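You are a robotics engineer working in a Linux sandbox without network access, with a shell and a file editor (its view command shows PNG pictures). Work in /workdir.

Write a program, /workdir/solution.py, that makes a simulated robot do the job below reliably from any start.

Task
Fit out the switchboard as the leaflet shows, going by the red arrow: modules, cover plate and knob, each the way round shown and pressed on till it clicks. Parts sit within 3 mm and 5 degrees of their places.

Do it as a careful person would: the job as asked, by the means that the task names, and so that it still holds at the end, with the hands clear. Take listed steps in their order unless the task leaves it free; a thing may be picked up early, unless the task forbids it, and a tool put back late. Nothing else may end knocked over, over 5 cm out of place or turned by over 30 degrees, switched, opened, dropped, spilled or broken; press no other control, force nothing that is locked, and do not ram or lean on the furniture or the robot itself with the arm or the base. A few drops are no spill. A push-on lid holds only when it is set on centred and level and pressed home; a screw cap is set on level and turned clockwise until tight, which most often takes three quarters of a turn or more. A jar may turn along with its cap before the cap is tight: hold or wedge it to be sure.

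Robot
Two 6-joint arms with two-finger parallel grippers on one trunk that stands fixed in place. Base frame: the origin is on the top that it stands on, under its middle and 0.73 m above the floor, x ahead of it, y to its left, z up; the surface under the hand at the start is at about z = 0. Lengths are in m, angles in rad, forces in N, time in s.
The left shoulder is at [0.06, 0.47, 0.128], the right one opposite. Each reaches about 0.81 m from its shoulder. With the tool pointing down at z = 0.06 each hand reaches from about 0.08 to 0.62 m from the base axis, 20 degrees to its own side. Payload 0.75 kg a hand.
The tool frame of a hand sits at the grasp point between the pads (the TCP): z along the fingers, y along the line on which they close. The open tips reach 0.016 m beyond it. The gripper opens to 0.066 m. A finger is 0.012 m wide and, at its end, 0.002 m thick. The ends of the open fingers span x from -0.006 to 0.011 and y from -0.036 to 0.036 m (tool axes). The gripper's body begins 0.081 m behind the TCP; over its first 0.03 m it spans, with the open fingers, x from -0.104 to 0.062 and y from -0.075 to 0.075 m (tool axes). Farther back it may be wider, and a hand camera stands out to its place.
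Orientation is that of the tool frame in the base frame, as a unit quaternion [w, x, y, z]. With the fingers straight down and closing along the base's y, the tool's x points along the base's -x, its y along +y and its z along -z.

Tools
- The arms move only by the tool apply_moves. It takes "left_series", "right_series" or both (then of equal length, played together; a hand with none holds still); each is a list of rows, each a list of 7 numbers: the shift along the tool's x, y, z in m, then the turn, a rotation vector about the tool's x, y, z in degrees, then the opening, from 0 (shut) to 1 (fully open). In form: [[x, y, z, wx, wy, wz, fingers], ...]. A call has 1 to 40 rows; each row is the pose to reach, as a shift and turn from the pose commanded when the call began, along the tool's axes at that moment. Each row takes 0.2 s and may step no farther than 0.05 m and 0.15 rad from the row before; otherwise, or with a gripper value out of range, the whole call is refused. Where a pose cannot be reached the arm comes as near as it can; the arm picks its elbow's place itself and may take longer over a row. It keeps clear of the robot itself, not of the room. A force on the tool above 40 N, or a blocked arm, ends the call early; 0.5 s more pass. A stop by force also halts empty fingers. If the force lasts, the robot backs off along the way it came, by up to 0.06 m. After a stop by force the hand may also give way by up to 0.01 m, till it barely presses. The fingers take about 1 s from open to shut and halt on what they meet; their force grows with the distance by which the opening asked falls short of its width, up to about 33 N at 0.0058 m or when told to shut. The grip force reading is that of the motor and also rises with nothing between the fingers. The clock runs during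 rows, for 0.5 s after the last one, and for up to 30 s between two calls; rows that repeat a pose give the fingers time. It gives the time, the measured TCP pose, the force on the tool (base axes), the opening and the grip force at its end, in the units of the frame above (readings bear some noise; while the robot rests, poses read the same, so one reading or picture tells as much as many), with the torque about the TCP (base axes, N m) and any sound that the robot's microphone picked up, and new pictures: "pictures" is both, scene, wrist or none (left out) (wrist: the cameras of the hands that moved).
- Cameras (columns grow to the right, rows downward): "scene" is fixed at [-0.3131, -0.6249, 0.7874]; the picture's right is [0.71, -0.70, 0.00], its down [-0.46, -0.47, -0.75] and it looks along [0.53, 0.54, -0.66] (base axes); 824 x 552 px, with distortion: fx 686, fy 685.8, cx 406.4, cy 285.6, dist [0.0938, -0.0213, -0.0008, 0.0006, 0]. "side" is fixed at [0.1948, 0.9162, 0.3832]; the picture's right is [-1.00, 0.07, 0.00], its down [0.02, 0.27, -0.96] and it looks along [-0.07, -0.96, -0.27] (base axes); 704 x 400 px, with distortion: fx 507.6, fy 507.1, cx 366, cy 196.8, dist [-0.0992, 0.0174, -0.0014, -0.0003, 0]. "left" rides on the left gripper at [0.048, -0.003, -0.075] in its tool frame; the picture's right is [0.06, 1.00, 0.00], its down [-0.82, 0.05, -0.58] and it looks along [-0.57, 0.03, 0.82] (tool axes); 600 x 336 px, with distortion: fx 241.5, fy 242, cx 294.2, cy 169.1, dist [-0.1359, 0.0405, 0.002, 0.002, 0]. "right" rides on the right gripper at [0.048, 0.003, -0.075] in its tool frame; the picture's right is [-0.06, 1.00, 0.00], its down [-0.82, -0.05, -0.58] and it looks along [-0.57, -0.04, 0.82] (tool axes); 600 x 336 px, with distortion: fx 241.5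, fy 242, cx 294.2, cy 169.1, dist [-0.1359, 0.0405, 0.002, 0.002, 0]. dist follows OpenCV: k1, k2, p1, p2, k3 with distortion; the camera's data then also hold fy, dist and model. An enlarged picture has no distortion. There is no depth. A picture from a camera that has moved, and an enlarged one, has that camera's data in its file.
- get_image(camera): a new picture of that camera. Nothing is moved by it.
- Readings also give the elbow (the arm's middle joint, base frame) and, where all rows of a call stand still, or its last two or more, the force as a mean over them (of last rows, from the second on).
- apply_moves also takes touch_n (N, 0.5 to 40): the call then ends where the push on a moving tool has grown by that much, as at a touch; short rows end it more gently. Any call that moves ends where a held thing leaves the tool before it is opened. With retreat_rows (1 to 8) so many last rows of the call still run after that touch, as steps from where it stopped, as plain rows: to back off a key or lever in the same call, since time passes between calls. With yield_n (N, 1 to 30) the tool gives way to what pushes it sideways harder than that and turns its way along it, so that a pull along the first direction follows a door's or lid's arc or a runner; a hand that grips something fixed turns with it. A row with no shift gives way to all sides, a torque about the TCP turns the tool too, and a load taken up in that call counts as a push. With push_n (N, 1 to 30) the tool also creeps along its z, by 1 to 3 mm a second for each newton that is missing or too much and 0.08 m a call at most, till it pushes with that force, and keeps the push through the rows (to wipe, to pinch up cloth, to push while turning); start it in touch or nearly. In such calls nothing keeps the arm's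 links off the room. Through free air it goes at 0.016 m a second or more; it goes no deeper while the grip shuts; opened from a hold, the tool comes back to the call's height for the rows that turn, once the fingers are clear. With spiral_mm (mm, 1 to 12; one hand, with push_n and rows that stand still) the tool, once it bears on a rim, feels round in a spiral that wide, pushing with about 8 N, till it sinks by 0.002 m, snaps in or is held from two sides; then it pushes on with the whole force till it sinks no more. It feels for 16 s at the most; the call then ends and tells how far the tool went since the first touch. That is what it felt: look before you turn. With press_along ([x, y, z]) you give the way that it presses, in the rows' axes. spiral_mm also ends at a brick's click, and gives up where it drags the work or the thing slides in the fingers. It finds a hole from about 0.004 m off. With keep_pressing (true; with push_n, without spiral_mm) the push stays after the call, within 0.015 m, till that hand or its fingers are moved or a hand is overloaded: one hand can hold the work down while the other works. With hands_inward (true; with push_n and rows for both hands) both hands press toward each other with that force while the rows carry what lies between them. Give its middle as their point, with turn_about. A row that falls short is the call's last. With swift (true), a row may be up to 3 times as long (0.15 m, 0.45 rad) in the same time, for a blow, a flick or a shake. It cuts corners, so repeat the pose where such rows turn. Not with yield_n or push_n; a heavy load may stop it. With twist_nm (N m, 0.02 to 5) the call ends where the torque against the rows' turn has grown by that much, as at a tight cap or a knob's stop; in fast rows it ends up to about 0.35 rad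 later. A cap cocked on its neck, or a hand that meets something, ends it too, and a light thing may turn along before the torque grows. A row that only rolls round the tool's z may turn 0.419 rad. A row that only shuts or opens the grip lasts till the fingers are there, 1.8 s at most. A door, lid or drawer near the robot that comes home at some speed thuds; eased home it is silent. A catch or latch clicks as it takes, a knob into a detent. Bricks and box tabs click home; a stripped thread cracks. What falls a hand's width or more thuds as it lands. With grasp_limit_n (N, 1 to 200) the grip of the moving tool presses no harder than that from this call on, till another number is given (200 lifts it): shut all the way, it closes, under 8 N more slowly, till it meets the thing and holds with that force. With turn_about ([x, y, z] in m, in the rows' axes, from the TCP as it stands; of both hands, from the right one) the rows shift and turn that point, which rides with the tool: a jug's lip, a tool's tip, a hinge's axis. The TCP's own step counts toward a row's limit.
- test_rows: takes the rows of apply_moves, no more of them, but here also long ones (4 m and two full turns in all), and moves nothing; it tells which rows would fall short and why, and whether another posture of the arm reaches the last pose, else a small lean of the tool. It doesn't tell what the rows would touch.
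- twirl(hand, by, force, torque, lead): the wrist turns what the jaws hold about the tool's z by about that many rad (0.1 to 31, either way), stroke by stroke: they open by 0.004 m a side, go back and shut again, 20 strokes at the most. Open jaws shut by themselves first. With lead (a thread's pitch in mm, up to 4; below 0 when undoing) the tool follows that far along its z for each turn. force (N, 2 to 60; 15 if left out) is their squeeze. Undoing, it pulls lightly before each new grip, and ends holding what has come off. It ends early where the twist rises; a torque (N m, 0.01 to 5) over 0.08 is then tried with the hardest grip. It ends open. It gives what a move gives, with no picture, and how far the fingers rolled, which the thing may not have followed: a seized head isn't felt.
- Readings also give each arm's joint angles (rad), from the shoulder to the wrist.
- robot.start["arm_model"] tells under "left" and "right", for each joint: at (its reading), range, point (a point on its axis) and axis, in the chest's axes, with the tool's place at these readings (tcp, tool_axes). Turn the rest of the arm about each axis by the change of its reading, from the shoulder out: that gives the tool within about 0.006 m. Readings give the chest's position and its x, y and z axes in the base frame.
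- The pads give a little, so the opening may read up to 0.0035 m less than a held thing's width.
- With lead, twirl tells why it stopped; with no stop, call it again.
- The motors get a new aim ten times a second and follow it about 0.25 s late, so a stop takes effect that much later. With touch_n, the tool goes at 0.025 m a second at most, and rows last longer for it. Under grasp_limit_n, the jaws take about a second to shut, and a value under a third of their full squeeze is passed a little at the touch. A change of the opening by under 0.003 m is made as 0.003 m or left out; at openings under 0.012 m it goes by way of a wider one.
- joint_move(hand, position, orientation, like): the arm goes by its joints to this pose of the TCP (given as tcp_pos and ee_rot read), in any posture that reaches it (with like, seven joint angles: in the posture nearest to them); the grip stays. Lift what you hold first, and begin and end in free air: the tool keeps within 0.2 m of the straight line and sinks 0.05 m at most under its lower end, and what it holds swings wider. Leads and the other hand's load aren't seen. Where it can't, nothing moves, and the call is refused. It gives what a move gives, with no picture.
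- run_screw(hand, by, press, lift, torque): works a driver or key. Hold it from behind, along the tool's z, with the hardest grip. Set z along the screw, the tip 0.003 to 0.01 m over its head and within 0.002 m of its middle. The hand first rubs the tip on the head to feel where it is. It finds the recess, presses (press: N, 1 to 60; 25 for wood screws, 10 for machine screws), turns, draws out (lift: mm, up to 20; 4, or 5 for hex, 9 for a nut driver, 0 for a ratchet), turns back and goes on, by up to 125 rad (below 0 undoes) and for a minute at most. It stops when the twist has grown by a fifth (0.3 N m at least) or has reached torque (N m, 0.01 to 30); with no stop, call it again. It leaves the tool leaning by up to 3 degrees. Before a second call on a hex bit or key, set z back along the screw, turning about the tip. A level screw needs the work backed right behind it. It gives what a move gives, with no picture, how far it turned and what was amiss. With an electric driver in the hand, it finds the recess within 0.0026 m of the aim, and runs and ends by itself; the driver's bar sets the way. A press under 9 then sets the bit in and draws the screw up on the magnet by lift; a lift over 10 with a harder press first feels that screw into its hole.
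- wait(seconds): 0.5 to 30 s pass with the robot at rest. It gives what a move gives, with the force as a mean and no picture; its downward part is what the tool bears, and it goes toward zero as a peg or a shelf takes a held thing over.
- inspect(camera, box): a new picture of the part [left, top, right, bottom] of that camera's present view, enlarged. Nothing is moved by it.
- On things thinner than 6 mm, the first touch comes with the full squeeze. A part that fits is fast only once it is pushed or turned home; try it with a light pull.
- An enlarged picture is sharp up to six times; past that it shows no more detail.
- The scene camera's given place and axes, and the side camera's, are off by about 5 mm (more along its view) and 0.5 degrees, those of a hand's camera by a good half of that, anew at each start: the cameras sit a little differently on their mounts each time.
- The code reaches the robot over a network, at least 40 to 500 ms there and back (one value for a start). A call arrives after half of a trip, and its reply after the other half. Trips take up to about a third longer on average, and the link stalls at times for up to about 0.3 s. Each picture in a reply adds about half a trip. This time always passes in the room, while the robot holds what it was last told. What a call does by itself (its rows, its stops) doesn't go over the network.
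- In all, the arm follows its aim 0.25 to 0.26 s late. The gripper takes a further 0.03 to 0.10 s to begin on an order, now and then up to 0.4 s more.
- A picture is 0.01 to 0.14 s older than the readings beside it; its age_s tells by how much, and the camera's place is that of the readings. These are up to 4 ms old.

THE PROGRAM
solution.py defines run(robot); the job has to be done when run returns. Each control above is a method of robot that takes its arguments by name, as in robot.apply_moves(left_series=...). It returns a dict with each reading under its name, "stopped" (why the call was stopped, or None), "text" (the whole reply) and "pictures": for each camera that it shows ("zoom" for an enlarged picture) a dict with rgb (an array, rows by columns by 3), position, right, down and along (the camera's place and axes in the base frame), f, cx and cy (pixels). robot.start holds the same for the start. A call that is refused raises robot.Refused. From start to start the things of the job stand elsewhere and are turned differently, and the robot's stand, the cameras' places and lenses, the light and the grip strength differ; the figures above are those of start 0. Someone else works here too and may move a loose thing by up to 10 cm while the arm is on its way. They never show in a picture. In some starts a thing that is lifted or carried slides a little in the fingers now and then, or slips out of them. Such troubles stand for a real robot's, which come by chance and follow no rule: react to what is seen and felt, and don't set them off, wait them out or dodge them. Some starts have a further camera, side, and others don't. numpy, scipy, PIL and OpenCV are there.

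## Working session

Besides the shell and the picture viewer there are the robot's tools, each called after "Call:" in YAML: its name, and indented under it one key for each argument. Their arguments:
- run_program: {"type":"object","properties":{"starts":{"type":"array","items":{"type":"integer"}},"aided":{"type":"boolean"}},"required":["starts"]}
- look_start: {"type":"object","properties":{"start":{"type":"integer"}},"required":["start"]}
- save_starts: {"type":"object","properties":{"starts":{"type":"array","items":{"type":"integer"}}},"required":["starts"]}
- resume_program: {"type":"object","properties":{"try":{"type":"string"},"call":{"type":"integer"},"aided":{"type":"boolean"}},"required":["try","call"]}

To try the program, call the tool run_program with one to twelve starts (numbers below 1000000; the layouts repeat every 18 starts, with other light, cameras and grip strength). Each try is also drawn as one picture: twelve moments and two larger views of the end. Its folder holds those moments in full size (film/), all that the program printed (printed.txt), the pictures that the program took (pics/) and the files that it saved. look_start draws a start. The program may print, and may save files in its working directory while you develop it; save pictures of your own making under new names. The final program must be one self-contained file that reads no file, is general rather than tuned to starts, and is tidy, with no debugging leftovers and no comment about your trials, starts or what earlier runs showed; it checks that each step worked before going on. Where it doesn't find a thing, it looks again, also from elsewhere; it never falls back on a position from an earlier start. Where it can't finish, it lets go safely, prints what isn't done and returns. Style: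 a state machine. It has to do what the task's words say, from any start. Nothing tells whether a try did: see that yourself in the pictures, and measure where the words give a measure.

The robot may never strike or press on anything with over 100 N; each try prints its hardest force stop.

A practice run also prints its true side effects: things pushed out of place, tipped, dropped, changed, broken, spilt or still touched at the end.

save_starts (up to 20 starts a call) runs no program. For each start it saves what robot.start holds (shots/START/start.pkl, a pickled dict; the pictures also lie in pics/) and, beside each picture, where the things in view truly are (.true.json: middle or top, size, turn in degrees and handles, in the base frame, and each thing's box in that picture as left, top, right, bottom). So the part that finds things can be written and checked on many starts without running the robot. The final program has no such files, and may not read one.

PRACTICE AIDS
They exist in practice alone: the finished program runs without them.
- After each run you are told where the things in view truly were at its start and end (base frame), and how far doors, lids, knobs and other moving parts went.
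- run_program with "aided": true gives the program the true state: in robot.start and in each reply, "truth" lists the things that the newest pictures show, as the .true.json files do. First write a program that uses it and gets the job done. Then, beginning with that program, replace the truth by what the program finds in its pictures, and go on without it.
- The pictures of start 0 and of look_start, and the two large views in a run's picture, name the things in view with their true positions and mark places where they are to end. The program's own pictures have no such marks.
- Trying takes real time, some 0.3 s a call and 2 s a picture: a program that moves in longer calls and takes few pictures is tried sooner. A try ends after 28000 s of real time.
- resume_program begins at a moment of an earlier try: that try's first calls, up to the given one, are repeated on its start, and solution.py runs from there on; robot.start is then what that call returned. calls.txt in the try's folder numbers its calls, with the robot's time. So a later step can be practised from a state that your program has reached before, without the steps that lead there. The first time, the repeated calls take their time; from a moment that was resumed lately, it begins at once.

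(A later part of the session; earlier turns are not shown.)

```bash
cd /workdir && cat src/h_job.py
```

```text
# --------------------------------------------------------------------- job

@dataclass(eq=False)
class Step:
    """A part of the leaflet: its seat on the base, how far above that it enters, and how deep it is led in."""
    kind: str
    seat: np.ndarray
    entry: float
    led: float


def leaflet_steps():
    steps = [Step(kind, shift(x * MM, y * MM, HEAD * MM), BODY * MM, 12 * MM) for kind, x, y, _ in slots()]
    regulator = next(step.seat for step in steps if step.kind == "regulator")
    return steps + [Step("plate", shift(z=10 * MM), HEAD * MM, 4 * MM),
                    Step("knob", regulator @ shift(z=16.5 * MM), (SHAFT - 0.5) * MM, 7 * MM)]


SYMMETRIC = ("indicator", "charger", "blank", "plate")
TRAY = 4 * MM
CLEARANCE = 125 * MM
FEELERS = ((0, 0), (0, 0), (0.5, 0), (-0.5, 0), (0, 0.5), (0, -0.5), (1, 0), (-1, 0), (0, 1), (0, -1))
FAR_PATCHES = list(itertools.product((0.29, 0.05), (0.12, -0.12, 0.36, -0.36)))
INNER_PATCHES = [(x, y) for y in (0.24, 0.08, 0.4) for x in (0.16, 0.32, 0.0)]
OUTER_PATCHES = [(x, y) for y in (0.08, 0.24, 0.4) for x in (0.48, -0.14)] + [(x, 0.56) for x in (0.16, 0.32, 0.48)]
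MOST_SETBACKS, MOST_ROUNDS = 10, 40


def frame_of(part, margin):
    """Points around a part, for a picture of it."""
    return around(part.pose @ shift(*part.shape.middle), (part.shape.high - part.shape.low) / 2 / MM + margin)


def patch(place, half):
    """The corners of a level square."""
    return around(shift(*place), (half / MM, half / MM, 0))


class Job:
    """The state machine. Each state is a method that returns the next one."""

    def __init__(self, robot):
        self.robot = Listener(robot)
        self.arms = [Arm(self.robot, side) for side in ("left", "right")]
        self.scene = Picture(robot.start["pictures"]["scene"])
        self.steps = leaflet_steps()
        self.assembly = base_shape()
        self.base = self.part = self.move = self.trouble = None
        self.loose, self.fitted, self.ghosts, self.agenda, self.fixtures = [], [], [], [], list(MAST)
        self.floor = TRAY
        self.setbacks = self.rounds = self.pops = 0

    # --- what is where

    @property
    def step(self):
        return self.steps[0]

    def seats(self):
        seat = self.base @ self.step.seat
        return [seat, seat @ spin(EZ, np.pi)] if self.step.kind in SYMMETRIC else [seat]

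    def obstacles(self, without=None):
        boxes = self.fixtures + [part_box(part) for part in self.loose if part is not without]
        if self.base is not None:
            boxes += [box(self.base, low / MM, high / MM) for low, high in self.assembly.boxes]
        return boxes

    def over_base(self, point, margin=0.0):
        return bool((np.abs(move(inv(self.base), point)[:2]) < np.add((0.125, 0.105), margin)).all())

    def candidates(self):
        return [part for part in self.loose if part.kind == self.step.kind]

    def missing(self):
        return Counter(step.kind for step in self.steps) - Counter(part.kind for part in self.loose)

    def holds(self):
        return self.arm.opening == 0 and self.arm.width > 10 * MM

    def planner(self, arm):
        return Planner(arm, self.seats(), self.obstacles(self.part), self.floor - TRAY)

    # --- moving

    def use(self, arm):
        if arm is not self.arm:
            self.park()
            self.arm = arm

    def park(self):
        self.travel(pose(DOWN, np.r_[self.arm.pivots[0, :2] + (0.32, 0), 0.2]))

    def free(self, start, end):
        """How much room the hand has on the way between two poses."""
        arm, obstacles = self.arm, self.obstacles(self.part)
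        first, last = arm.posture(start), arm.posture(end)
        if first is None or last is None:
            return -1
        path = [nudge(T, arm.error) for T in arm.path(first, last, np.linspace(0, 1, 12))]
        postures = [arm.posture(T) for T in path]
        if any(joints is None for joints in postures) or np.abs(np.diff(postures, axis=0)).max() > 1.5:
            return -1
        return min(room(T, arm.width, obstacles, self.floor) for T in path)

    def raised(self, T):
        """A pose over T at the height for travelling, which leans less if need be."""
        top = moved(T, max(0, self.floor + CLEARANCE - T[2, 3]) * EZ)
        poses = [plumbed(top, angle * DEG) for angle in (0, 15, 30, 60)]
        return next((P for P in poses if self.arm.posture(P) is not None), top)

    def route(self, start, T):
        """The poses on the way to T: up, across and down. Where it is tight, the hand turns over the middle."""
        if norm(gap(start, T)[:2]) < 0.06 and norm(gap(start, T)[3:]) < 1 and self.free(start, T) > 1:
            return [T]
        first, last = self.raised(start), self.raised(T)
        hubs = [self.raised(moved(P, (0.25 - P[0, 3]) * EX)) for P in (first, last)]
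        best, most = None, -np.inf
        for via in ([], hubs[:1], hubs[1:], hubs):
            route = [first, *via, last]
            clear = min(self.free(a, b) for a, b in zip(route, route[1:]))
            if clear > most:
                best, most = route, clear
            if clear > 1.5:
                break
        return best + [T]

    def travel(self, T, speed=0.2):
        at = self.arm.pose
        for stop in self.route(at, T):
            if norm(gap(at, stop)) > 1 * MM:
                self.arm.go(stop, speed if abs(stop[2, 3] - at[2, 3]) < 0.02 else 0.6 * speed)
            at = stop

    def back_off(self):
        """Draws the hand back from what it is at."""
        arm = self.arm
        up = moved(arm.pose, 0.04 * EZ)
        for T in (up if self.holds() else arm.pose @ shift(z=-0.04), up, plumbed(up, 10 * DEG)):
            if arm.clears_robot([T]):
                arm.go(T, 0.06)
                return

    def overlook(self, point, height, yaws=(), size=0.0):
        """Brings the camera over a thing of that size, with the open fingertips at that height above it."""
        arm, obstacles = self.arm, self.obstacles()
        side = np.sign(arm.pivots[0, 1]) * np.pi / 2
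        for back, yaw in itertools.product((0.15, 0.5, 0.9), (*yaws, -side, 0, np.pi, side)):
            hand = pose(rot(EZ * yaw) @ DOWN, point + height * EZ) @ shift(back * height + max(0, size - 0.05))
            if room(hand, FULL_WIDTH, obstacles, self.floor) > 1 and arm.posture(hand) is not None and (
                    arm.clears_robot(self.route(arm.pose, hand))):
                arm.opening = FULL_WIDTH
                self.travel(hand)
                arm.drive(arm.order)
                return True
        return False

    def hand_on(self, T):
        """The upright hand with its fingertips at a place on the base, closing along the arrow."""
        hands = [pose(rot(EZ * (heading(self.base[:3, 0]) + turn)) @ DOWN, T[:3, 3]) for turn in (0, np.pi)]
        return max(hands, key=lambda hand: hand[:3, 0] @ (self.arm.pivots[0] - T[:3, 3]))

    # --- looking

    def scene_view(self, points):
        return enlarge(self.robot, "scene", self.scene, points)

    def arms_near(self, point):
        return sorted(self.arms, key=lambda arm: norm(arm.pivots[0] - point))

    def far_view(self, place, half):
        """A picture of a patch from the scene camera."""
        self.park()
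        return self.scene_view(patch(place + 0.03 * EZ, half))

    def near_view(self, place, half):
        """A picture of a patch from the nearer hand, or None if that can't get over it."""
        self.use(self.arms_near(place)[0])
        return self.hand_view(place, half) if self.overlook(place, 0.2) else None

    def hand_view(self, place, half):
        """A picture of a patch from where the hand is. If the base is in it, the hand's error is learnt as well."""
        on_base = self.base is not None and self.over_base(place, 0.03)
        if on_base:
            with contextlib.suppress(BaseLost):
                self.fix()
        return self.arm.look(np.r_[patch(place, half), patch(place + on_base * 0.06 * EZ, half)])

    def base_views(self):
        """Pictures of the base and its surroundings from all sides."""
        view, middle = around(self.base @ shift(z=-0.02), (150, 130, 35)), self.base[:3, 3]
        hiding = [(SHAPES["plate"], self.seats()[0])] * (self.step.kind == "plate")
        self.park()
        pictures = [self.scene_view(around(self.base @ shift(z=-0.02), (180, 160, 35)))]
        for yaw in np.sign(self.arm.pivots[0, 1]) * np.pi * np.array([-1, -0.5, 0]):
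            if self.overlook(middle, 0.13, [yaw], 0.09):
                with contextlib.suppress(BaseLost):
                    self.fix(hiding)
                    pictures.append(self.arm.look(view))
        return pictures

    def fix(self, others=(), half=20 * MM, afresh=False):
        """Learns the hand's error from a picture of the base and of what is fitted to it."""
        arm = self.arm
        others = [*others, *((part.shape, part.pose) for part in self.loose if part.perched)]
        picture = arm.look(around(self.base, (150, 140, 0) if afresh else (90, 80, 0)))
        fit = find_again(picture, self.assembly, self.base, half, others)
        if afresh or fit.quality < 0.66:
            other = find_along_rows(picture, self.assembly, fit, others)
            fit = other if afresh or other.beats(fit, 0.1) else fit
        if fit.quality < (0.42 if norm(gap(self.base, fit.pose)[:3]) < 8 * MM else 0.58):
            raise BaseLost("the base is not where it was")
        arm.error = gap(arm.read_pose, self.base @ inv(fit.pose) @ arm.pose)

    def find(self, pictures, kind, place, half, rests, count, without=None, guesses=()):
        """The parts of a kind in a patch that are not known yet, best first."""
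        taken = [part.middle for part in self.loose if part is not without and part.kind != "plate"] + self.ghosts
        pictures = [picture.without(self.assembly, self.base) for picture in pictures]
        plain = kind == "knob" and len(rests) > 1
        fits = search(pictures, SHAPES["drum" if plain else kind], place, half, rests, count,
                      taken * (kind != "plate"), [(self.assembly, self.base)], guesses)
        parts = [Part(kind, way_round(pictures, fit.pose, (without or fit).pose) if plain else fit.pose, plain,
                      fit.quality < FAINT) for fit in fits]
        solids = self.fixtures + [box(part.pose, low / MM - 25 * EZ, high / MM) for part in self.loose
                                  if part.kind == "plate" != kind for low, high in part.shape.boxes]
        return [part for part in parts
                if part.ground > self.floor - 25 * MM and distances([part.middle], solids)[0] > 2 * MM]

    def note(self, parts):
        """Adds these parts to the loose ones, as far as they are missing and lie where nothing else is known.

        One that turns up after a setback is the next to be looked at.
        """
        for part in parts:
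            known = [other.middle for other in self.loose if "plate" not in (part.kind, other.kind)] + self.ghosts
            if part.kind in self.missing() and all(norm(part.middle - point) > 20 * MM for point in known):
                self.loose.append(part)
                if self.setbacks and part.kind == self.step.kind:
                    self.part = part

    def scan(self, view, spot, half, how):
        """Looks in a patch for all the missing parts that plainly stand there, and for the next one in any case."""
        place = np.r_[spot, self.floor]
        look = functools.cache(lambda margin: view(place, half + margin))
        wanted = [(kind, "upright") for kind in sorted(self.missing(), key=lambda kind: kind == "blank")]
        for kind, attitude in wanted + [(self.step.kind, how)] * (how != "upright"):
            picture = look(0.1 if kind == "plate" else 0.015) if kind in self.missing() else None
            if picture is not None:
                parts = self.find([picture], kind, place + 12 * MM * EZ * (kind == "plate"), half,
                                  attitudes(kind, attitude), 6 if attitude == "upright" else 2)
                self.note([part for part in parts if attitude != "upright" or not part.faint])

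    def scan_base(self, first):
        """Looks for the next part on the base and against it, beginning at a spot."""
        pictures, kind = self.base_views(), self.step.kind
        guesses = [] if kind in ("plate", "knob") else jammed(SHAPES[kind], self.seats()[0])
        grid = move(self.base, [(x, y, 0) for x in (-0.18, -0.06, 0.06, 0.18) for y in (-0.12, 0, 0.12)])[:, :2]
        for spot in [first, *sorted(grid, key=lambda spot: norm(spot - first))]:
            on_deck = self.over_base(np.r_[spot, 0], -0.02)
            for high in (on_deck, not on_deck)[:1 + (kind == "plate")]:
                place = np.r_[spot, self.base[2, 3] if high else self.floor + 15 * MM]
                for part in self.find(pictures, kind, place, 0.065, attitudes(kind, "anyhow"), 2, None,
                                      guesses if spot is first else ()):
                    part.perched = self.over_base(part.middle, 0.02)
                    self.note([part])
                if kind not in self.missing():
                    return

    def plan_search(self, dropped=None):
        """Lists where and how to look for parts: first where one was dropped, and the cheap ways before the others."""
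        side = np.sign(self.scene.eye[1])
        near = [(x, way * y) for patches in (INNER_PATCHES, OUTER_PATCHES) for way in (side, -side) for x, y in patches]
        first, last = [], [(self.scan_base, self.base[:2, 3])]
        if dropped is not None:
            near.sort(key=lambda spot: norm(spot - dropped[:2]))
            first = [(self.scan, view, dropped[:2], 0.11, how)
                     for how in ("fallen", "anyhow") for view in (self.near_view, self.far_view)]
            on_base, last = [(self.scan_base, dropped[:2])], []
            first = on_base + first if self.over_base(dropped, 0.05) else first + on_base
        self.agenda = [
            *first,
            *((self.scan, self.far_view, spot, 0.125, how) for how in ("upright", "fallen") for spot in FAR_PATCHES),
            *((self.scan, self.near_view, spot, 0.09, "fallen") for spot in near),
            *last, *((self.scan, self.near_view, spot, 0.09, "anyhow") for spot in near)]

    def check_hold(self):
        """Sees how the part lies in the fingers, in which it may slide and swing; returns the angle of its swing."""
        arm, part, before = self.arm, self.part, self.move.held
        if not self.holds():
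            raise Trouble(f"the {part.kind} is not in the fingers")
        part.pose = arm.pose @ before
        picture, others = arm.look(frame_of(part, 12)), [(self.assembly, self.base)]
        fit = Fit([picture], part.shape, part.pose, stiffness(1, 0.3), SETTLE[-2:], others)
        slid = find_again(picture, part.shape, part.pose, 0, others)
        fit = slid if slid.beats(fit, 0.04) else fit
< truncated lines 299-346 >
...) for spot in FAR_PATCHES] + [
            (self.near_view, (x, way * y), 0.09) for x, y in sorted(INNER_PATCHES, key=norm) for way in (1, -1)]
        for view, spot, half in views:
            place = np.r_[spot, self.floor]
            picture = view(place, half + 0.105)
            fits = picture and search([picture], self.assembly, place, half, attitudes("base", "upright"))
            if fits:
                self.base = level(fits[0].pose)
                break
        else:
            raise BaseLost("the base is not to be seen")
        self.park()
        far = find_again(self.scene_view(around(self.base, (135, 115, 0))), self.assembly, self.base, 40 * MM)
        if far.quality > 0.6:
            self.base = level(far.pose)
        for arm in self.arms:
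            self.use(arm)
            for height, size in ((0.15, 0.11), (0.08, 0)):
                if not self.overlook(self.base[:3, 3], height, (), size):
                    raise BaseLost("the base is out of reach")
                self.fix(half=50 * MM if size else 20 * MM, afresh=size > 0)
            if arm is self.arms[0]:
                self.base = moved(self.base, -arm.error[:3])
                arm.error[:3] = 0
        self.floor = self.base[2, 3] - DECK_HEIGHT * MM
        if far.quality > 0.6:
            self.scene.pose = self.base @ inv(far.pose) @ self.scene.pose
        self.park()
        leaflet = find_leaflet(self.scene_view(around(self.base @ shift(0, 0.28, 0.07), (270, 110, 150))), self.base)
        self.fixtures = MAST + [leaflet_box(leaflet, self.base)]
        self.loose = []
        self.plan_search()
        while self.missing() and self.agenda[0][-1] == "upright":
            self.survey()
        return self.choose

    def survey(self):
        """Takes the next look that is on the agenda."""
        look, *where = self.agenda.pop(0)
        look(*where)
        return self.choose

    def choose(self):
        """Picks the next part, once all of its kind are found. One that is begun or lies on the base comes first."""
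        if self.robot.pops > self.pops and self.robot.caught < len(self.fitted):
            return self.secure
        if not self.steps:
            return self.finish
        if self.step.kind in self.missing() and self.agenda:
            return self.survey
        if not self.candidates():
            self.ghosts, self.setbacks = [], self.setbacks + 3
            self.plan_search()
            raise Trouble(f"no {self.step.kind} is to be seen")
        self.rounds += 1
        self.part = min(self.candidates(), key=lambda part: (
            not part.perched, part is not self.part, not upright(part.pose), norm(part.middle - self.base[:3, 3])))
        return self.approach if self.rounds < MOST_ROUNDS else self.give_up

    def approach(self):
        """Looks at the part from close by, and all around if it is not there."""
        part = self.part
        arms = self.arms_near(part.middle)[::-1 if part.refusals else 1]
        plans = ((arm, self.planner(arm).plan(part)) for arm in arms)
        arm, plan = next(((arm, plan) for arm, plan in plans if plan), (self.arms_near(part.middle)[0], None))
        self.use(arm)
        if part.perched:
            return self.grasp
        yaws = [heading((part.pose @ inv(plan.held))[:3, 1]) - np.pi / 2] if plan else []
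        standing = tilt(part.pose) < 5 * DEG
        rests = attitudes(part.kind, "upright") if standing else [part.pose] + attitudes(part.kind, "fallen")
        for height, half in ((0.065 + part.shape.reach / 4, 0.03), (0.2, 0.11)):
            if self.overlook(part.middle, height, yaws, part.shape.reach):
                place = np.r_[part.middle[:2], max(part.ground, self.floor - 2 * TRAY)]
                picture = self.hand_view(place, half + part.shape.reach)
                finds = self.find([picture], part.kind, place, half, rests, 4 if standing else 2, part)
                if finds:
                    stayed = norm(finds[0].middle - part.middle) < 10 * MM and not finds[0].faint
                    part.pose, part.plain = finds[0].pose, finds[0].plain
                    if part.plain and upright(part.pose):
                        part.pose = level(part.pose)
                        return self.choose
                    return self.grasp if half < 0.1 or stayed else self.choose
        return self.dismiss

    def dismiss(self):
        """Strikes off a find that has gone. If it stood, it may have fallen over; else it was no such part."""
        part = self.part
        self.loose.remove(part)
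        if upright(part.pose):
            self.agenda.insert(0, (self.scan, self.near_view, part.middle[:2], 0.09, "fallen"))
        else:
            self.ghosts.append(part.middle)
        return self.choose

    def grasp(self):
        """Takes the part, in a way that lets it be seated or, failing that, be turned on the bench.

        After each two goes that came to nothing, one more of the best grips is passed over.
        """
        arm, part, offers = self.arm, self.part, itertools.count()

        def trued():
            return level(part.pose) if tilt(part.pose) < 4 * DEG and not part.perched else part.pose

        def hand(grip, back=0.0):
            return trued() @ inv(grip.held) @ shift(z=-back)

        def allowed(grip):
            way = self.route(arm.pose, hand(grip, 0.04)) + [hand(grip)]
            return arm.clears_robot(way) and next(offers) >= part.tries // 2

        grip = self.planner(arm).plan(Part(part.kind, trued(), part.plain), allowed)
        if grip is None:
            part.refusals += 1
            if part.refusals > 2:
                return self.dismiss
            raise Trouble(f"there is no way to take the {part.kind}")
        part.tries += 1
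        arm.opening, planned = grip.opening, hand(grip)
        self.travel(hand(grip, 0.04))
        for back in (0.04, 0.02):
            arm.settle(hand(grip, back), 3 * MM)
            picture = arm.look(frame_of(part, 12))
            fit = find_again(picture, part.shape, part.pose, 12 * MM, [(self.assembly, self.base)])
            if fit.quality < 0.5:
                return self.lose if part.perched else self.choose
            part.pose = way_round([picture], fit.pose, part.pose) if part.plain else fit.pose
            change = gap(planned, hand(grip))
            if norm(change[:3]) > 20 * MM or norm(change[3:]) > 12 * DEG or arm.posture(hand(grip)) is None:
                return self.grasp if part.tries % 3 else self.choose
        arm.settle(hand(grip), 1.2 * MM, 0.04)
        if norm(gap(arm.pose, hand(grip))[:3]) > 3.5 * MM:
            raise Trouble(f"the fingers do not get to the {part.kind}")
        if arm.touches:
            arm.lift(1.5 * MM, 0.02)
        arm.grip(0)
        self.move = grip
        if abs(arm.width + 1 * MM - grip.width) > 4 * MM:
            if arm.width < 3 * MM and fit.quality < FAINT and not part.perched:
                self.ghosts.append(part.middle)
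            arm.grip(grip.opening)
            raise Trouble(f"the fingers missed the {part.kind}")
        arm.lift(20 * MM, 0.04)
        self.check_hold()
        part.perched, part.tries, part.refusals = False, 0, 0
        return self.insert if grip.seats else self.set_down

    def let_go(self, opening):
        arm = self.arm
        arm.go(arm.pose, 0.02, learn=False)
        self.part.pose = arm.pose @ self.move.held
        arm.grip(opening)
        self.move = None

    def set_down(self):
        """Puts the held part on the bench."""
        arm, grip = self.arm, self.move

        def hand(height):
            return moved(grip.goal, height * MM * EZ) @ inv(grip.held)

        self.travel(hand(30), 0.15)
        if self.holds():
            with contextlib.suppress(Trouble):
                self.check_hold()
        if not self.holds():
            raise Trouble(f"the {self.part.kind} is not in the fingers")
        arm.settle(hand(16), 2 * MM)
        for height in range(12, -16, -3):
            arm.go(hand(height), 0.02, 2, learn=False)
            if arm.pose[2, 3] - hand(height)[2, 3] > 4 * MM or arm.touches:
                break
        self.let_go(grip.opening)
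        self.back_off()
        return self.resume

    def insert(self):
        """Leads the held part into its place. Where it lands on the rim, it is lifted and aimed anew."""
        arm, step, part, grip = self.arm, self.step, self.part, self.move

        def hand(height, aside=(0, 0)):
            return grip.goal @ shift(aside[0] * MM, aside[1] * MM, step.entry + height * MM) @ inv(grip.held)

        def miss():
            """Where the part's foot is, in mm from the mouth of its place."""
            foot = move(inv(grip.goal) @ arm.pose @ grip.held, part.shape.low[2] * EZ)
            return (foot - (step.entry + part.shape.low[2]) * EZ) / MM

        def look(half):
            self.check_hold()
            self.fix([(part.shape, part.pose)], half)

        self.travel(hand(25), 0.15)
        look(20 * MM)
        for attempt, aside in enumerate(np.multiply(FEELERS, 3 if part.kind == "plate" else 1)):
            arm.descend(hand(6 if attempt else 9), 0.5 if attempt else 1.0)
            if arm.touches:
                raise Trouble(f"something is in the way of the {part.kind}")
            look(0)
            for _ in range(3):
                arm.descend(hand(4), 0.6)
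                if norm(miss()[:2]) < (0.9 if part.kind == "plate" else 0.6):
                    break
            arm.descend(hand(-4, aside))
            if miss()[2] > -2:
                arm.sink(hand(-6, aside))
            if miss()[2] < -2 and (part.kind != "plate" or self.check_hold() < 2 * DEG):
                break
            arm.lift(12 * MM, 0.04)
            self.check_hold()
        else:
            raise Trouble(f"the {part.kind} does not go in")
        if step.led > 4 * MM:
            arm.sink(hand(-step.led / MM, miss()))
        self.let_go(grip.width + (4 if part.kind == "plate" else 7) * MM)
        arm.lift(20 * MM, 0.04)
        return self.press

    def press_on(self, step, off, most):
        """Presses on a part with growing force until it clicks; returns whether it did."""
        arm, clicks = self.arm, self.robot.clicks
        raised = {"switch": 2.4, "indicator": 3.1}.get(step.kind, 0) * MM
        top = self.hand_on(moved(self.base @ step.seat, off + raised * EZ))
        arm.grip(31 * MM if step.kind == "regulator" else 0)
        arm.descend(moved(top, 4 * MM * EZ), 0.8)
        for force in (2, 7, 12, 16, 20, 24, 27, 30):
            arm.push(top, force)
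            if self.robot.clicks > clicks or force >= most or arm.force[2] > 33:
                break
        arm.push(top, 0)
        arm.lift(15 * MM, 0.05)
        return self.robot.clicks > clicks

    def press(self):
        """Presses the next part home, and sees that it sits. If it lies askew, it is taken up again."""
        step, part = self.step, self.part
        clicked = self.robot.caught > len(self.fitted)
        for presses in range(4):
            seen = self.at_seat(clicked)
            if seen is None:
                print(f"the {step.kind} is not in its seat")
                return self.lose
            off = gap(self.base @ step.seat, seen)
            if norm(off[:2]) > 2.5 * MM or abs(off[5]) > (4.5 if clicked else 3) * DEG:
                break
            if clicked and off[2] < 2 * MM or presses > 1 and off[2] < (4 if clicked else 0.6) * MM:
                self.assembly.join(part.shape, step.seat[:3, 3], edges=step.kind != "plate")
                self.fitted.append(self.steps.pop(0))
                self.loose.remove(part)
                self.part, self.setbacks, self.rounds, self.ghosts = None, 0, 0, []
                self.plan_search()
                return self.choose
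            if presses < 3:
                if step.kind == "plate":
                    self.hover(step)
                clicked |= self.press_on(step, off[:3], 30)
        part.pose, part.plain, part.perched = seen, False, True
        self.setbacks += 1
        return self.resume

    def secure(self):
        """Presses on each fitted part again, since one of them was heard to come loose."""
        pops = self.robot.pops
        for step in reversed(self.fitted):
            self.hover(step)
            self.press_on(step, 0.5 * MM * EZ, 27 if step.kind == "plate" else 20)
        self.pops = pops
        return self.choose

    def lose(self):
        """Forgets where the part is, except for where to look first."""
        self.loose.remove(self.part)
        self.plan_search(self.part.middle)
        self.part, self.setbacks = None, self.setbacks + 1
        return self.resume

    def recover(self):
        """Gets clear after a step that failed, and finds out where to go on."""
        arm, grip, part = self.arm, self.move, self.part
        self.setbacks += 1
        if self.setbacks > MOST_SETBACKS + 5:
            return self.stop
        if grip:
            part.pose = arm.pose @ grip.held
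        arm.drive(arm.order)
        self.back_off()
        if grip and self.holds():
            planner = self.planner(arm)
            self.move = planner.set_aside(part, [grip]) or planner.lay_down(part, grip)
            return self.set_down
        self.move = None
        arm.grip(FULL_WIDTH)
        if part is None or part not in self.loose or isinstance(self.trouble, BaseLost):
            return self.resume
        if upright(part.pose) and norm(gap(part.pose, self.seats()[0])[:2]) < 30 * MM and (grip or not part.perched):
            return self.press
        return self.lose if grip or part.perched else self.resume

    def resume(self):
        """Goes on with empty hands."""
        trouble, self.trouble = self.trouble, None
        if self.setbacks > MOST_SETBACKS:
            return self.give_up
        if self.base is None:
            return self.get_ready
        return self.find_base if isinstance(trouble, BaseLost) else self.choose

    def give_up(self):
        self.setbacks = max(self.setbacks, MOST_SETBACKS + 1)
        return self.finish

    def finish(self):
        self.arm.opening = FULL_WIDTH
        self.park()
        return self.stop

    def stop(self):
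        """Ends the job. What is still held is lowered until it touches, and let go."""
        if self.move and self.holds():
            with contextlib.suppress(Trouble):
                self.arm.lift(self.floor - TRAY - self.part.ground, 0.02)
            with contextlib.suppress(Trouble):
                self.arm.grip(FULL_WIDTH)
                self.back_off()
        if self.steps:
            print("not done:", ", ".join(step.kind for step in self.steps))


def run(robot):
    job = Job(robot)
    state = job.get_ready
    while state:
        try:
            state = state()
        except (Trouble, robot.Refused) as trouble:
            print(trouble)
            job.trouble, state = trouble, job.recover
```

Call:
run_program:
  starts: [252,253,254,255,256,257,258,259,260,261,262,263]

```text
start 252: the program ran to its end; ended at 1235 s after 843 calls; force stops 0; side effects: none; picture: runs/039_start252/film.png
truly, at the start (base frame, m): switchboard base middle [0.184, 0.005, 0.032], turned -90.0 degrees; white switch module middle [0.368, 0.194, 0.016], turned 0.0 degrees; white switch module middle [0.314, 0.245, 0.021], turned -90.0 degrees; white switch module middle [0.229, 0.185, 0.021], turned -90.0 degrees; white switch module middle [0.229, 0.245, 0.021], turned -90.0 degrees; red indicator module middle [0.314, 0.305, 0.021], turned -90.0 degrees; grey blank module middle [0.229, 0.305, 0.019], turned -90.0 degrees; white socket module middle [0.139, 0.26, 0.019], turned -90.0 degrees; black charger module middle [0.109, -0.18, 0.019], turned -90.0 degrees; cream regulator module middle [0.139, 0.18, 0.025], turned -90.0 degrees; gold cover plate middle [0.264, -0.245, 0.021], turned -90.0 degrees; black regulator knob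 middle [0.082, -0.331, 0.012], turned 161.0 degrees
truly, at the end (base frame, m): switchboard base middle [0.184, 0.005, 0.032], turned -90.0 degrees; white switch module middle [0.221, -0.006, 0.059], turned -90.0 degrees; white switch module middle [0.221, 0.016, 0.059], turned -90.0 degrees; white switch module middle [0.221, 0.062, 0.059], turned -90.0 degrees; white switch module middle [0.221, 0.039, 0.059], turned -90.0 degrees; red indicator module middle [0.147, 0.062, 0.059], turned -90.0 degrees; grey blank module middle [0.147, -0.051, 0.057], turned -89.0 degrees; white socket module middle [0.147, 0.028, 0.057], turned -90.0 degrees; black charger module middle [0.147, -0.017, 0.057], turned -90.0 degrees; cream regulator module middle [0.221, -0.04, 0.063], turned -91.0 degrees; gold cover plate middle [0.184, 0.005, 0.065], turned -90.0 degrees; black regulator knob middle [0.221, -0.04, 0.08], turned -89.0 degrees

start 253: the program ran to its end; ended at 1199 s after 887 calls; force stops 0; side effects: none; picture: runs/039_start253/film.png
truly, at the start (base frame, m): switchboard base middle [0.185, 0.004, 0.032], turned -89.0 degrees; white switch module middle [0.337, 0.11, 0.015], turned 167.0 degrees; white switch module middle [0.312, 0.246, 0.021], turned -89.0 degrees; white switch module middle [0.228, 0.184, 0.021], turned -89.0 degrees; white switch module middle [0.227, 0.244, 0.021], turned -89.0 degrees; red indicator module middle [0.311, 0.306, 0.021], turned -89.0 degrees; grey blank module middle [0.226, 0.304, 0.019], turned -89.0 degrees; white socket module middle [0.137, 0.258, 0.019], turned -89.0 degrees; black charger module middle [0.112, -0.182, 0.019], turned -89.0 degrees; cream regulator module middle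 [0.138, 0.178, 0.025], turned -89.0 degrees; gold cover plate middle [0.268, -0.245, 0.021], turned -89.0 degrees; black regulator knob middle [0.148, -0.326, 0.012], turned -7.0 degrees
truly, at the end (base frame, m): switchboard base middle [0.185, 0.004, 0.032], turned -89.0 degrees; white switch module middle [0.222, -0.007, 0.059], turned -89.0 degrees; white switch module middle [0.222, 0.016, 0.059], turned -89.0 degrees; white switch module middle [0.221, 0.061, 0.059], turned -90.0 degrees; white switch module middle [0.221, 0.038, 0.059], turned -89.0 degrees; red indicator module middle [0.147, 0.06, 0.059], turned -90.0 degrees; grey blank module middle [0.149, -0.053, 0.057], turned -90.0 degrees; white socket module middle [0.148, 0.026, 0.057], turned -89.0 degrees; black charger module middle [0.148, -0.019, 0.057], turned -89.0 degrees; cream regulator module middle [0.222, -0.041, 0.063], turned -89.0 degrees; gold cover plate middle [0.185, 0.004, 0.065], turned -89.0 degrees; black regulator knob middle [0.222, -0.041, 0.08], turned -90.0 degrees
stopped in row 7 (right hand): the held thing left the tool; the commanded pose is now the measured one

start 254: the program ran to its end; ended at 1012 s after 814 calls; force stops 0; side effects: none; picture: runs/039_start254/film.png
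truly, at the start (base frame, m): switchboard base middle [0.184, 0.005, 0.032], turned -90.0 degrees; white switch module middle [0.342, 0.161, 0.015], turned 4.0 degrees; white switch module middle [0.314, 0.245, 0.021], turned -90.0 degrees; white switch module middle [0.229, 0.185, 0.021], turned -90.0 degrees; white switch module middle [0.229, 0.245, 0.021], turned -90.0 degrees; red indicator module middle [0.314, 0.305, 0.021], turned -90.0 degrees; grey blank module middle [0.229, 0.305, 0.019], turned -90.0 degrees; white socket module middle [0.139, 0.26, 0.019], turned -90.0 degrees; black charger module middle [0.0, -0.181, 0.015], turned 160.0 degrees; cream regulator module middle [0.139, 0.18, 0.025], turned -90.0 degrees; gold cover plate middle [0.264, -0.245, 0.021], turned -90.0 degrees; black regulator knob middle [0.107, -0.332, 0.012], turned -21.0 degrees
truly, at the end (base frame, m): switchboard base middle [0.184, 0.005, 0.032], turned -90.0 degrees; white switch module middle [0.221, -0.006, 0.059], turned -90.0 degrees; white switch module middle [0.221, 0.016, 0.059], turned -91.0 degrees; white switch module middle [0.221, 0.062, 0.059], turned -90.0 degrees; white switch module middle [0.221, 0.039, 0.059], turned -90.0 degrees; red indicator module middle [0.147, 0.062, 0.059], turned -90.0 degrees; grey blank module middle [0.147, -0.051, 0.057], turned -89.0 degrees; white socket module middle [0.147, 0.028, 0.057], turned -90.0 degrees; black charger module middle [0.147, -0.018, 0.057], turned 90.0 degrees; cream regulator module middle [0.221, -0.04, 0.063], turned -90.0 degrees; gold cover plate middle [0.184, 0.005, 0.065], turned -90.0 degrees; black regulator knob middle [0.221, -0.04, 0.08], turned -89.0 degrees; switchboard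 leaflet middle [0.483, 0.054, 0.133], turned -91.0 degrees

start 255: the program ran to its end; ended at 887 s after 723 calls; force stops 0; side effects: none; picture: runs/039_start255/film.png
truly, at the start (base frame, m): switchboard base middle [0.184, 0.005, 0.032], turned -90.0 degrees; white switch module middle [0.314, 0.185, 0.021], turned -90.0 degrees; white switch module middle [0.314, 0.245, 0.021], turned -90.0 degrees; white switch module middle [0.229, 0.185, 0.021], turned -90.0 degrees; white switch module middle [0.229, 0.245, 0.021], turned -90.0 degrees; red indicator module middle [0.314, 0.305, 0.021], turned -90.0 degrees; grey blank module middle [0.229, 0.305, 0.019], turned -90.0 degrees; white socket module middle [0.139, 0.26, 0.019], turned -90.0 degrees; black charger module middle [0.109, -0.18, 0.019], turned -90.0 degrees; cream regulator module middle [0.139, 0.18, 0.025], turned -90.0 degrees; gold cover plate middle [0.264, -0.245, 0.021], turned -90.0 degrees; black regulator knob middle [0.109, -0.265, 0.012], turned -90.0 degrees; switchboard leaflet middle [0.484, 0.019, 0.133], turned -89.0 degrees
truly, at the end (base frame, m): switchboard base middle [0.184, 0.005, 0.032], turned -90.0 degrees; white switch module middle [0.221, 0.039, 0.059], turned -90.0 degrees; white switch module middle [0.221, -0.006, 0.059], turned -90.0 degrees; white switch module middle [0.221, 0.062, 0.059], turned -90.0 degrees; white switch module middle [0.221, 0.016, 0.059], turned -90.0 degrees; red indicator module middle [0.147, 0.062, 0.059], turned -90.0 degrees; grey blank module middle [0.147, -0.051, 0.057], turned -90.0 degrees; white socket module middle [0.147, 0.028, 0.057], turned -90.0 degrees; black charger module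 middle [0.147, -0.017, 0.057], turned -90.0 degrees; cream regulator module middle [0.221, -0.04, 0.063], turned -90.0 degrees; gold cover plate middle [0.184, 0.005, 0.065], turned -90.0 degrees; black regulator knob middle [0.221, -0.04, 0.08], turned -90.0 degrees

start 256: the program ran to its end; ended at 1172 s after 890 calls; force stops 0; side effects: none; picture: runs/039_start256/film.png
truly, at the start (base frame, m): switchboard base middle [0.184, 0.005, 0.032], turned -90.0 degrees; white switch module middle [0.348, 0.168, 0.016], turned -175.0 degrees; white switch module middle [0.314, 0.245, 0.021], turned -90.0 degrees; white switch module middle [0.229, 0.185, 0.021], turned -90.0 degrees; white switch module middle [0.229, 0.245, 0.021], turned -90.0 degrees; red indicator module middle [0.314, 0.305, 0.021], turned -90.0 degrees; grey blank module middle [0.229, 0.305, 0.019], turned -90.0 degrees; white socket module middle [0.139, 0.26, 0.019], turned -90.0 degrees; black charger module middle [0.109, -0.18, 0.019], turned -90.0 degrees; cream regulator module middle [0.139, 0.18, 0.025], turned -90.0 degrees; gold cover plate middle [0.264, -0.245, 0.021], turned -90.0 degrees; black regulator knob middle [0.081, -0.328, 0.012], turned -54.0 degrees
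truly, at the end (base frame, m): switchboard base middle [0.184, 0.005, 0.032], turned -90.0 degrees; white switch module middle [0.221, -0.006, 0.059], turned -90.0 degrees; white switch module middle [0.221, 0.039, 0.059], turned -90.0 degrees; white switch module middle [0.221, 0.062, 0.059], turned -90.0 degrees; white switch module middle [0.221, 0.017, 0.059], turned -90.0 degrees; red indicator module middle [0.147, 0.062, 0.059], turned -89.0 degrees; grey blank module middle [0.147, -0.051, 0.057], turned -90.0 degrees; white socket module middle [0.147, 0.028, 0.057], turned -90.0 degrees; black charger module middle [0.147, -0.017, 0.057], turned -90.0 degrees; cream regulator module middle [0.221, -0.04, 0.063], turned -91.0 degrees; gold cover plate middle [0.184, 0.005, 0.065], turned -91.0 degrees; black regulator knob middle [0.221, -0.04, 0.08], turned -93.0 degrees
stopped in row 1 (right hand): the held thing left the tool; the commanded pose is now the measured one

start 257: the program ran to its end; ended at 906 s after 745 calls; force stops 0; side effects: none; picture: runs/039_start257/film.png
truly, at the start (base frame, m): switchboard base middle [0.184, 0.005, 0.032], turned -90.0 degrees; white switch module middle [0.314, 0.185, 0.021], turned -90.0 degrees; white switch module middle [0.314, 0.245, 0.021], turned -90.0 degrees; white switch module middle [0.229, 0.185, 0.021], turned -90.0 degrees; white switch module middle [0.229, 0.245, 0.021], turned -90.0 degrees; red indicator module middle [0.314, 0.305, 0.021], turned -90.0 degrees; grey blank module middle [0.229, 0.305, 0.019], turned -90.0 degrees; white socket module middle [0.139, 0.26, 0.019], turned -90.0 degrees; black charger module middle [0.109, -0.18, 0.019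], turned -90.0 degrees; cream regulator module middle [0.139, 0.18, 0.025], turned -90.0 degrees; gold cover plate middle [0.264, -0.245, 0.021], turned -90.0 degrees; black regulator knob middle [-0.013, -0.278, 0.008], turned 137.0 degrees
truly, at the end (base frame, m): switchboard base middle [0.184, 0.005, 0.032], turned -90.0 degrees; white switch module middle [0.221, 0.039, 0.059], turned -91.0 degrees; white switch module middle [0.221, -0.006, 0.059], turned -89.0 degrees; white switch module middle [0.221, 0.062, 0.059], turned -89.0 degrees; white switch module middle [0.221, 0.017, 0.059], turned -89.0 degrees; red indicator module middle [0.147, 0.062, 0.059], turned -90.0 degrees; grey blank module middle [0.147, -0.051, 0.057], turned -89.0 degrees; white socket module middle [0.147, 0.028, 0.057], turned -90.0 degrees; black charger module middle [0.147, -0.017, 0.057], turned -90.0 degrees; cream regulator module middle [0.221, -0.04, 0.063], turned -90.0 degrees; gold cover plate middle [0.184, 0.005, 0.065], turned -90.0 degrees; black regulator knob middle [0.221, -0.04, 0.08], turned -89.0 degrees

start 258: the program ran to its end; ended at 1277 s after 804 calls; force stops 0; side effects: none; picture: runs/039_start258/film.png
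truly, at the start (base frame, m): switchboard base middle [0.184, 0.005, 0.032], turned -90.0 degrees; white switch module middle [0.314, 0.185, 0.021], turned -90.0 degrees; white switch module middle [0.314, 0.245, 0.021], turned -90.0 degrees; white switch module middle [0.229, 0.185, 0.021], turned -90.0 degrees; white switch module middle [0.229, 0.245, 0.021], turned -90.0 degrees; red indicator module middle [0.314, 0.305, 0.021], turned -90.0 degrees; grey blank module middle [0.229, 0.305, 0.019], turned -90.0 degrees; white socket module middle [0.139, 0.26, 0.019], turned -90.0 degrees; black charger module middle [0.109, -0.18, 0.019], turned -90.0 degrees; cream regulator module middle [0.139, 0.18, 0.025], turned -90.0 degrees; gold cover plate middle [0.264, -0.245, 0.021], turned -90.0 degrees; black regulator knob middle [-0.053, -0.207, 0.008], turned 56.0 degrees; switchboard leaflet middle [0.481, 0.0, 0.133], turned -90.0 degrees
truly, at the end (base frame, m): switchboard base middle [0.184, 0.005, 0.032], turned -90.0 degrees; white switch module middle [0.221, 0.039, 0.059], turned -90.0 degrees; white switch module middle [0.221, -0.006, 0.059], turned -90.0 degrees; white switch module middle [0.221, 0.061, 0.059], turned -89.0 degrees; white switch module middle [0.221, 0.016, 0.059], turned -90.0 degrees; red indicator module middle [0.147, 0.061, 0.059], turned -90.0 degrees; grey blank module middle [0.147, -0.052, 0.057], turned -89.0 degrees; white socket module middle [0.147, 0.027, 0.057], turned -89.0 degrees; black charger module middle [0.147, -0.018, 0.057], turned -89.0 degrees; cream regulator module middle [0.221, -0.04, 0.063], turned -90.0 degrees; gold cover plate middle [0.184, 0.005, 0.065], turned -89.0 degrees; black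 regulator knob middle [0.221, -0.04, 0.08], turned -89.0 degrees

start 259: the program ran to its end; ended at 1136 s after 800 calls; force stops 0; side effects: none; picture: runs/039_start259/film.png
truly, at the start (base frame, m): switchboard base middle [0.184, 0.005, 0.032], turned -90.0 degrees; white switch module middle [0.332, 0.097, 0.015], turned 140.0 degrees; white switch module middle [0.314, 0.245, 0.021], turned -90.0 degrees; white switch module middle [0.229, 0.185, 0.021], turned -90.0 degrees; white switch module middle [0.229, 0.245, 0.021], turned -90.0 degrees; red indicator module middle [0.314, 0.305, 0.021], turned -90.0 degrees; grey blank module middle [0.229, 0.305, 0.019], turned -90.0 degrees; white socket module middle [0.139, 0.26, 0.019], turned -90.0 degrees; black charger module middle [0.109, -0.18, 0.019], turned -90.0 degrees; cream regulator module middle [0.139, 0.18, 0.025], turned -90.0 degrees; gold cover plate middle [0.264, -0.245, 0.021], turned -90.0 degrees; black regulator knob middle [0.109, -0.265, 0.012], turned -90.0 degrees; switchboard leaflet middle [0.481, 0.0, 0.133], turned -90.0 degrees
truly, at the end (base frame, m): switchboard base middle [0.184, 0.005, 0.032], turned -90.0 degrees; white switch module middle [0.221, -0.006, 0.059], turned -90.0 degrees; white switch module middle [0.221, 0.016, 0.059], turned -89.0 degrees; white switch module middle [0.221, 0.061, 0.059], turned -89.0 degrees; white switch module middle [0.221, 0.039, 0.059], turned -89.0 degrees; red indicator module middle [0.147, 0.061, 0.059], turned -90.0 degrees; grey blank module middle [0.147, -0.052, 0.057], turned -90.0 degrees; white socket module middle [0.147, 0.028, 0.057], turned -90.0 degrees; black charger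 module middle [0.147, -0.018, 0.057], turned -90.0 degrees; cream regulator module middle [0.221, -0.04, 0.063], turned -90.0 degrees; gold cover plate middle [0.184, 0.005, 0.065], turned -90.0 degrees; black regulator knob middle [0.221, -0.04, 0.08], turned -90.0 degrees

start 260: the program ran to its end; ended at 1128 s after 779 calls; force stops 0; side effects: none; picture: runs/039_start260/film.png
truly, at the start (base frame, m): switchboard base middle [0.184, 0.005, 0.032], turned -90.0 degrees; white switch module middle [0.314, 0.185, 0.021], turned -90.0 degrees; white switch module middle [0.314, 0.245, 0.021], turned -90.0 degrees; white switch module middle [0.229, 0.185, 0.021], turned -90.0 degrees; white switch module middle [0.229, 0.245, 0.021], turned -90.0 degrees; red indicator module middle [0.314, 0.305, 0.021], turned -90.0 degrees; grey blank module middle [0.229, 0.305, 0.019], turned -90.0 degrees; white socket module middle [0.139, 0.26, 0.019], turned -90.0 degrees; black charger module middle [0.109, -0.18, 0.019], turned -90.0 degrees; cream regulator module middle [0.139, 0.18, 0.025], turned -90.0 degrees; gold cover plate middle [0.264, -0.245, 0.021], turned -90.0 degrees; black regulator knob middle [0.109, -0.265, 0.012], turned -90.0 degrees
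truly, at the end (base frame, m): switchboard base middle [0.184, 0.005, 0.032], turned -90.0 degrees; white switch module middle [0.221, 0.039, 0.059], turned -90.0 degrees; white switch module middle [0.221, -0.006, 0.059], turned -89.0 degrees; white switch module middle [0.221, 0.062, 0.059], turned -90.0 degrees; white switch module middle [0.221, 0.016, 0.059], turned -90.0 degrees; red indicator module middle [0.147, 0.062, 0.059], turned -90.0 degrees; grey blank module middle [0.147, -0.051, 0.057], turned -89.0 degrees; white socket module middle [0.147, 0.028, 0.057], turned -89.0 degrees; black charger module middle [0.147, -0.018, 0.057], turned -91.0 degrees; cream regulator module middle [0.221, -0.04, 0.063], turned -90.0 degrees; gold cover plate middle [0.184, 0.005, 0.065], turned -90.0 degrees; black regulator knob middle [0.221, -0.04, 0.08], turned -91.0 degrees

start 261: the program ran to its end; ended at 1193 s after 846 calls; force stops 0; side effects: none; picture: runs/039_start261/film.png
truly, at the start (base frame, m): switchboard base middle [0.184, 0.005, 0.032], turned -90.0 degrees; white switch module middle [0.341, 0.196, 0.016], turned 140.0 degrees; white switch module middle [0.314, 0.245, 0.021], turned -90.0 degrees; white switch module middle [0.229, 0.185, 0.021], turned -90.0 degrees; white switch module middle [0.229, 0.245, 0.021], turned -90.0 degrees; red indicator module middle [0.314, 0.305, 0.021], turned -90.0 degrees; grey blank module middle [0.229, 0.305, 0.019], turned -90.0 degrees; white socket module middle [0.139, 0.26, 0.019], turned -90.0 degrees; black charger module middle [0.109, -0.18, 0.019], turned -90.0 degrees; cream regulator module middle [0.139, 0.18, 0.025], turned -90.0 degrees; gold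 cover plate middle [0.264, -0.245, 0.021], turned -90.0 degrees; black regulator knob middle [0.008, -0.239, 0.008], turned 46.0 degrees
truly, at the end (base frame, m): switchboard base middle [0.184, 0.005, 0.032], turned -90.0 degrees; white switch module middle [0.221, -0.007, 0.059], turned -89.0 degrees; white switch module middle [0.221, 0.016, 0.059], turned -89.0 degrees; white switch module middle [0.221, 0.061, 0.059], turned -90.0 degrees; white switch module middle [0.221, 0.038, 0.059], turned -90.0 degrees; red indicator module middle [0.147, 0.061, 0.059], turned -89.0 degrees; grey blank module middle [0.147, -0.052, 0.057], turned -90.0 degrees; white socket module middle [0.147, 0.027, 0.057], turned -90.0 degrees; black charger module middle [0.147, -0.018, 0.057], turned -89.0 degrees; cream regulator module middle [0.221, -0.041, 0.063], turned -89.0 degrees; gold cover plate middle [0.184, 0.005, 0.065], turned -90.0 degrees; black regulator knob middle [0.221, -0.041, 0.08], turned -89.0 degrees
the switch is not seen in the fingers

start 262: the program ran to its end; ended at 1090 s after 819 calls; force stops 0; side effects: none; picture: runs/039_start262/film.png
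truly, at the start (base frame, m): switchboard base middle [0.184, 0.005, 0.032], turned -90.0 degrees; white switch module middle [0.336, 0.162, 0.015], turned -99.0 degrees; white switch module middle [0.314, 0.245, 0.021], turned -90.0 degrees; white switch module middle [0.229, 0.185, 0.021], turned -90.0 degrees; white switch module middle [0.229, 0.245, 0.021], turned -90.0 degrees; red indicator module middle [0.314, 0.305, 0.021], turned -90.0 degrees; grey blank module middle [0.229, 0.305, 0.019], turned -90.0 degrees; white socket module middle [0.139, 0.26, 0.019], turned -90.0 degrees; black charger module middle [0.109, -0.18, 0.019], turned -90.0 degrees; cream regulator module middle [0.139, 0.18, 0.025], turned -90.0 degrees; gold cover plate middle [0.264, -0.245, 0.021], turned -90.0 degrees; black regulator knob middle [0.109, -0.265, 0.012], turned -90.0 degrees
truly, at the end (base frame, m): switchboard base middle [0.184, 0.005, 0.032], turned -90.0 degrees; white switch module middle [0.221, -0.006, 0.059], turned -90.0 degrees; white switch module middle [0.221, 0.016, 0.059], turned -92.0 degrees; white switch module middle [0.221, 0.061, 0.059], turned -91.0 degrees; white switch module middle [0.221, 0.039, 0.059], turned -90.0 degrees; red indicator module middle [0.147, 0.061, 0.059], turned -91.0 degrees; grey blank module middle [0.147, -0.052, 0.057], turned -90.0 degrees; white socket module middle [0.147, 0.027, 0.057], turned -91.0 degrees; black charger module middle [0.147, -0.018, 0.057], turned -90.0 degrees; cream regulator module middle [0.221, -0.04, 0.063], turned -90.0 degrees; gold cover plate middle [0.184, 0.005, 0.065], turned -90.0 degrees; black regulator knob middle [0.221, -0.04, 0.08], turned -90.0 degrees

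start 263: the program ran to its end; ended at 1098 s after 784 calls; force stops 0; side effects: none; picture: runs/039_start263/film.png
truly, at the start (base frame, m): switchboard base middle [0.184, 0.005, 0.032], turned -90.0 degrees; white switch module middle [0.314, 0.185, 0.021], turned -90.0 degrees; white switch module middle [0.314, 0.245, 0.021], turned -90.0 degrees; white switch module middle [0.229, 0.185, 0.021], turned -90.0 degrees; white switch module middle [0.229, 0.245, 0.021], turned -90.0 degrees; red indicator module middle [0.314, 0.305, 0.021], turned -90.0 degrees; grey blank module middle [0.229, 0.305, 0.019], turned -90.0 degrees; white socket module middle [0.139, 0.26, 0.019], turned -90.0 degrees; black charger module middle [0.109, -0.18, 0.019], turned -90.0 degrees; cream regulator module middle [0.139, 0.18, 0.025], turned -90.0 degrees; gold cover plate middle [0.264, -0.245, 0.021], turned -90.0 degrees; black regulator knob middle [-0.05, -0.236, 0.008], turned -178.0 degrees
truly, at the end (base frame, m): switchboard base middle [0.184, 0.005, 0.032], turned -90.0 degrees; white switch module middle [0.221, 0.039, 0.059], turned -90.0 degrees; white switch module middle [0.221, -0.007, 0.059], turned -89.0 degrees; white switch module middle [0.221, 0.061, 0.059], turned -90.0 degrees; white switch module middle [0.221, 0.016, 0.059], turned -90.0 degrees; red indicator module middle [0.147, 0.061, 0.059], turned -90.0 degrees; grey blank module middle [0.147, -0.052, 0.057], turned -89.0 degrees; white socket module middle [0.147, 0.027, 0.057], turned -90.0 degrees; black charger module middle [0.147, -0.018, 0.057], turned -89.0 degrees; cream regulator module middle [0.221, -0.04, 0.063], turned -90.0 degrees; gold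 cover plate middle [0.184, 0.005, 0.065], turned -90.0 degrees; black regulator knob middle [0.221, -0.04, 0.08], turned -89.0 degrees
```

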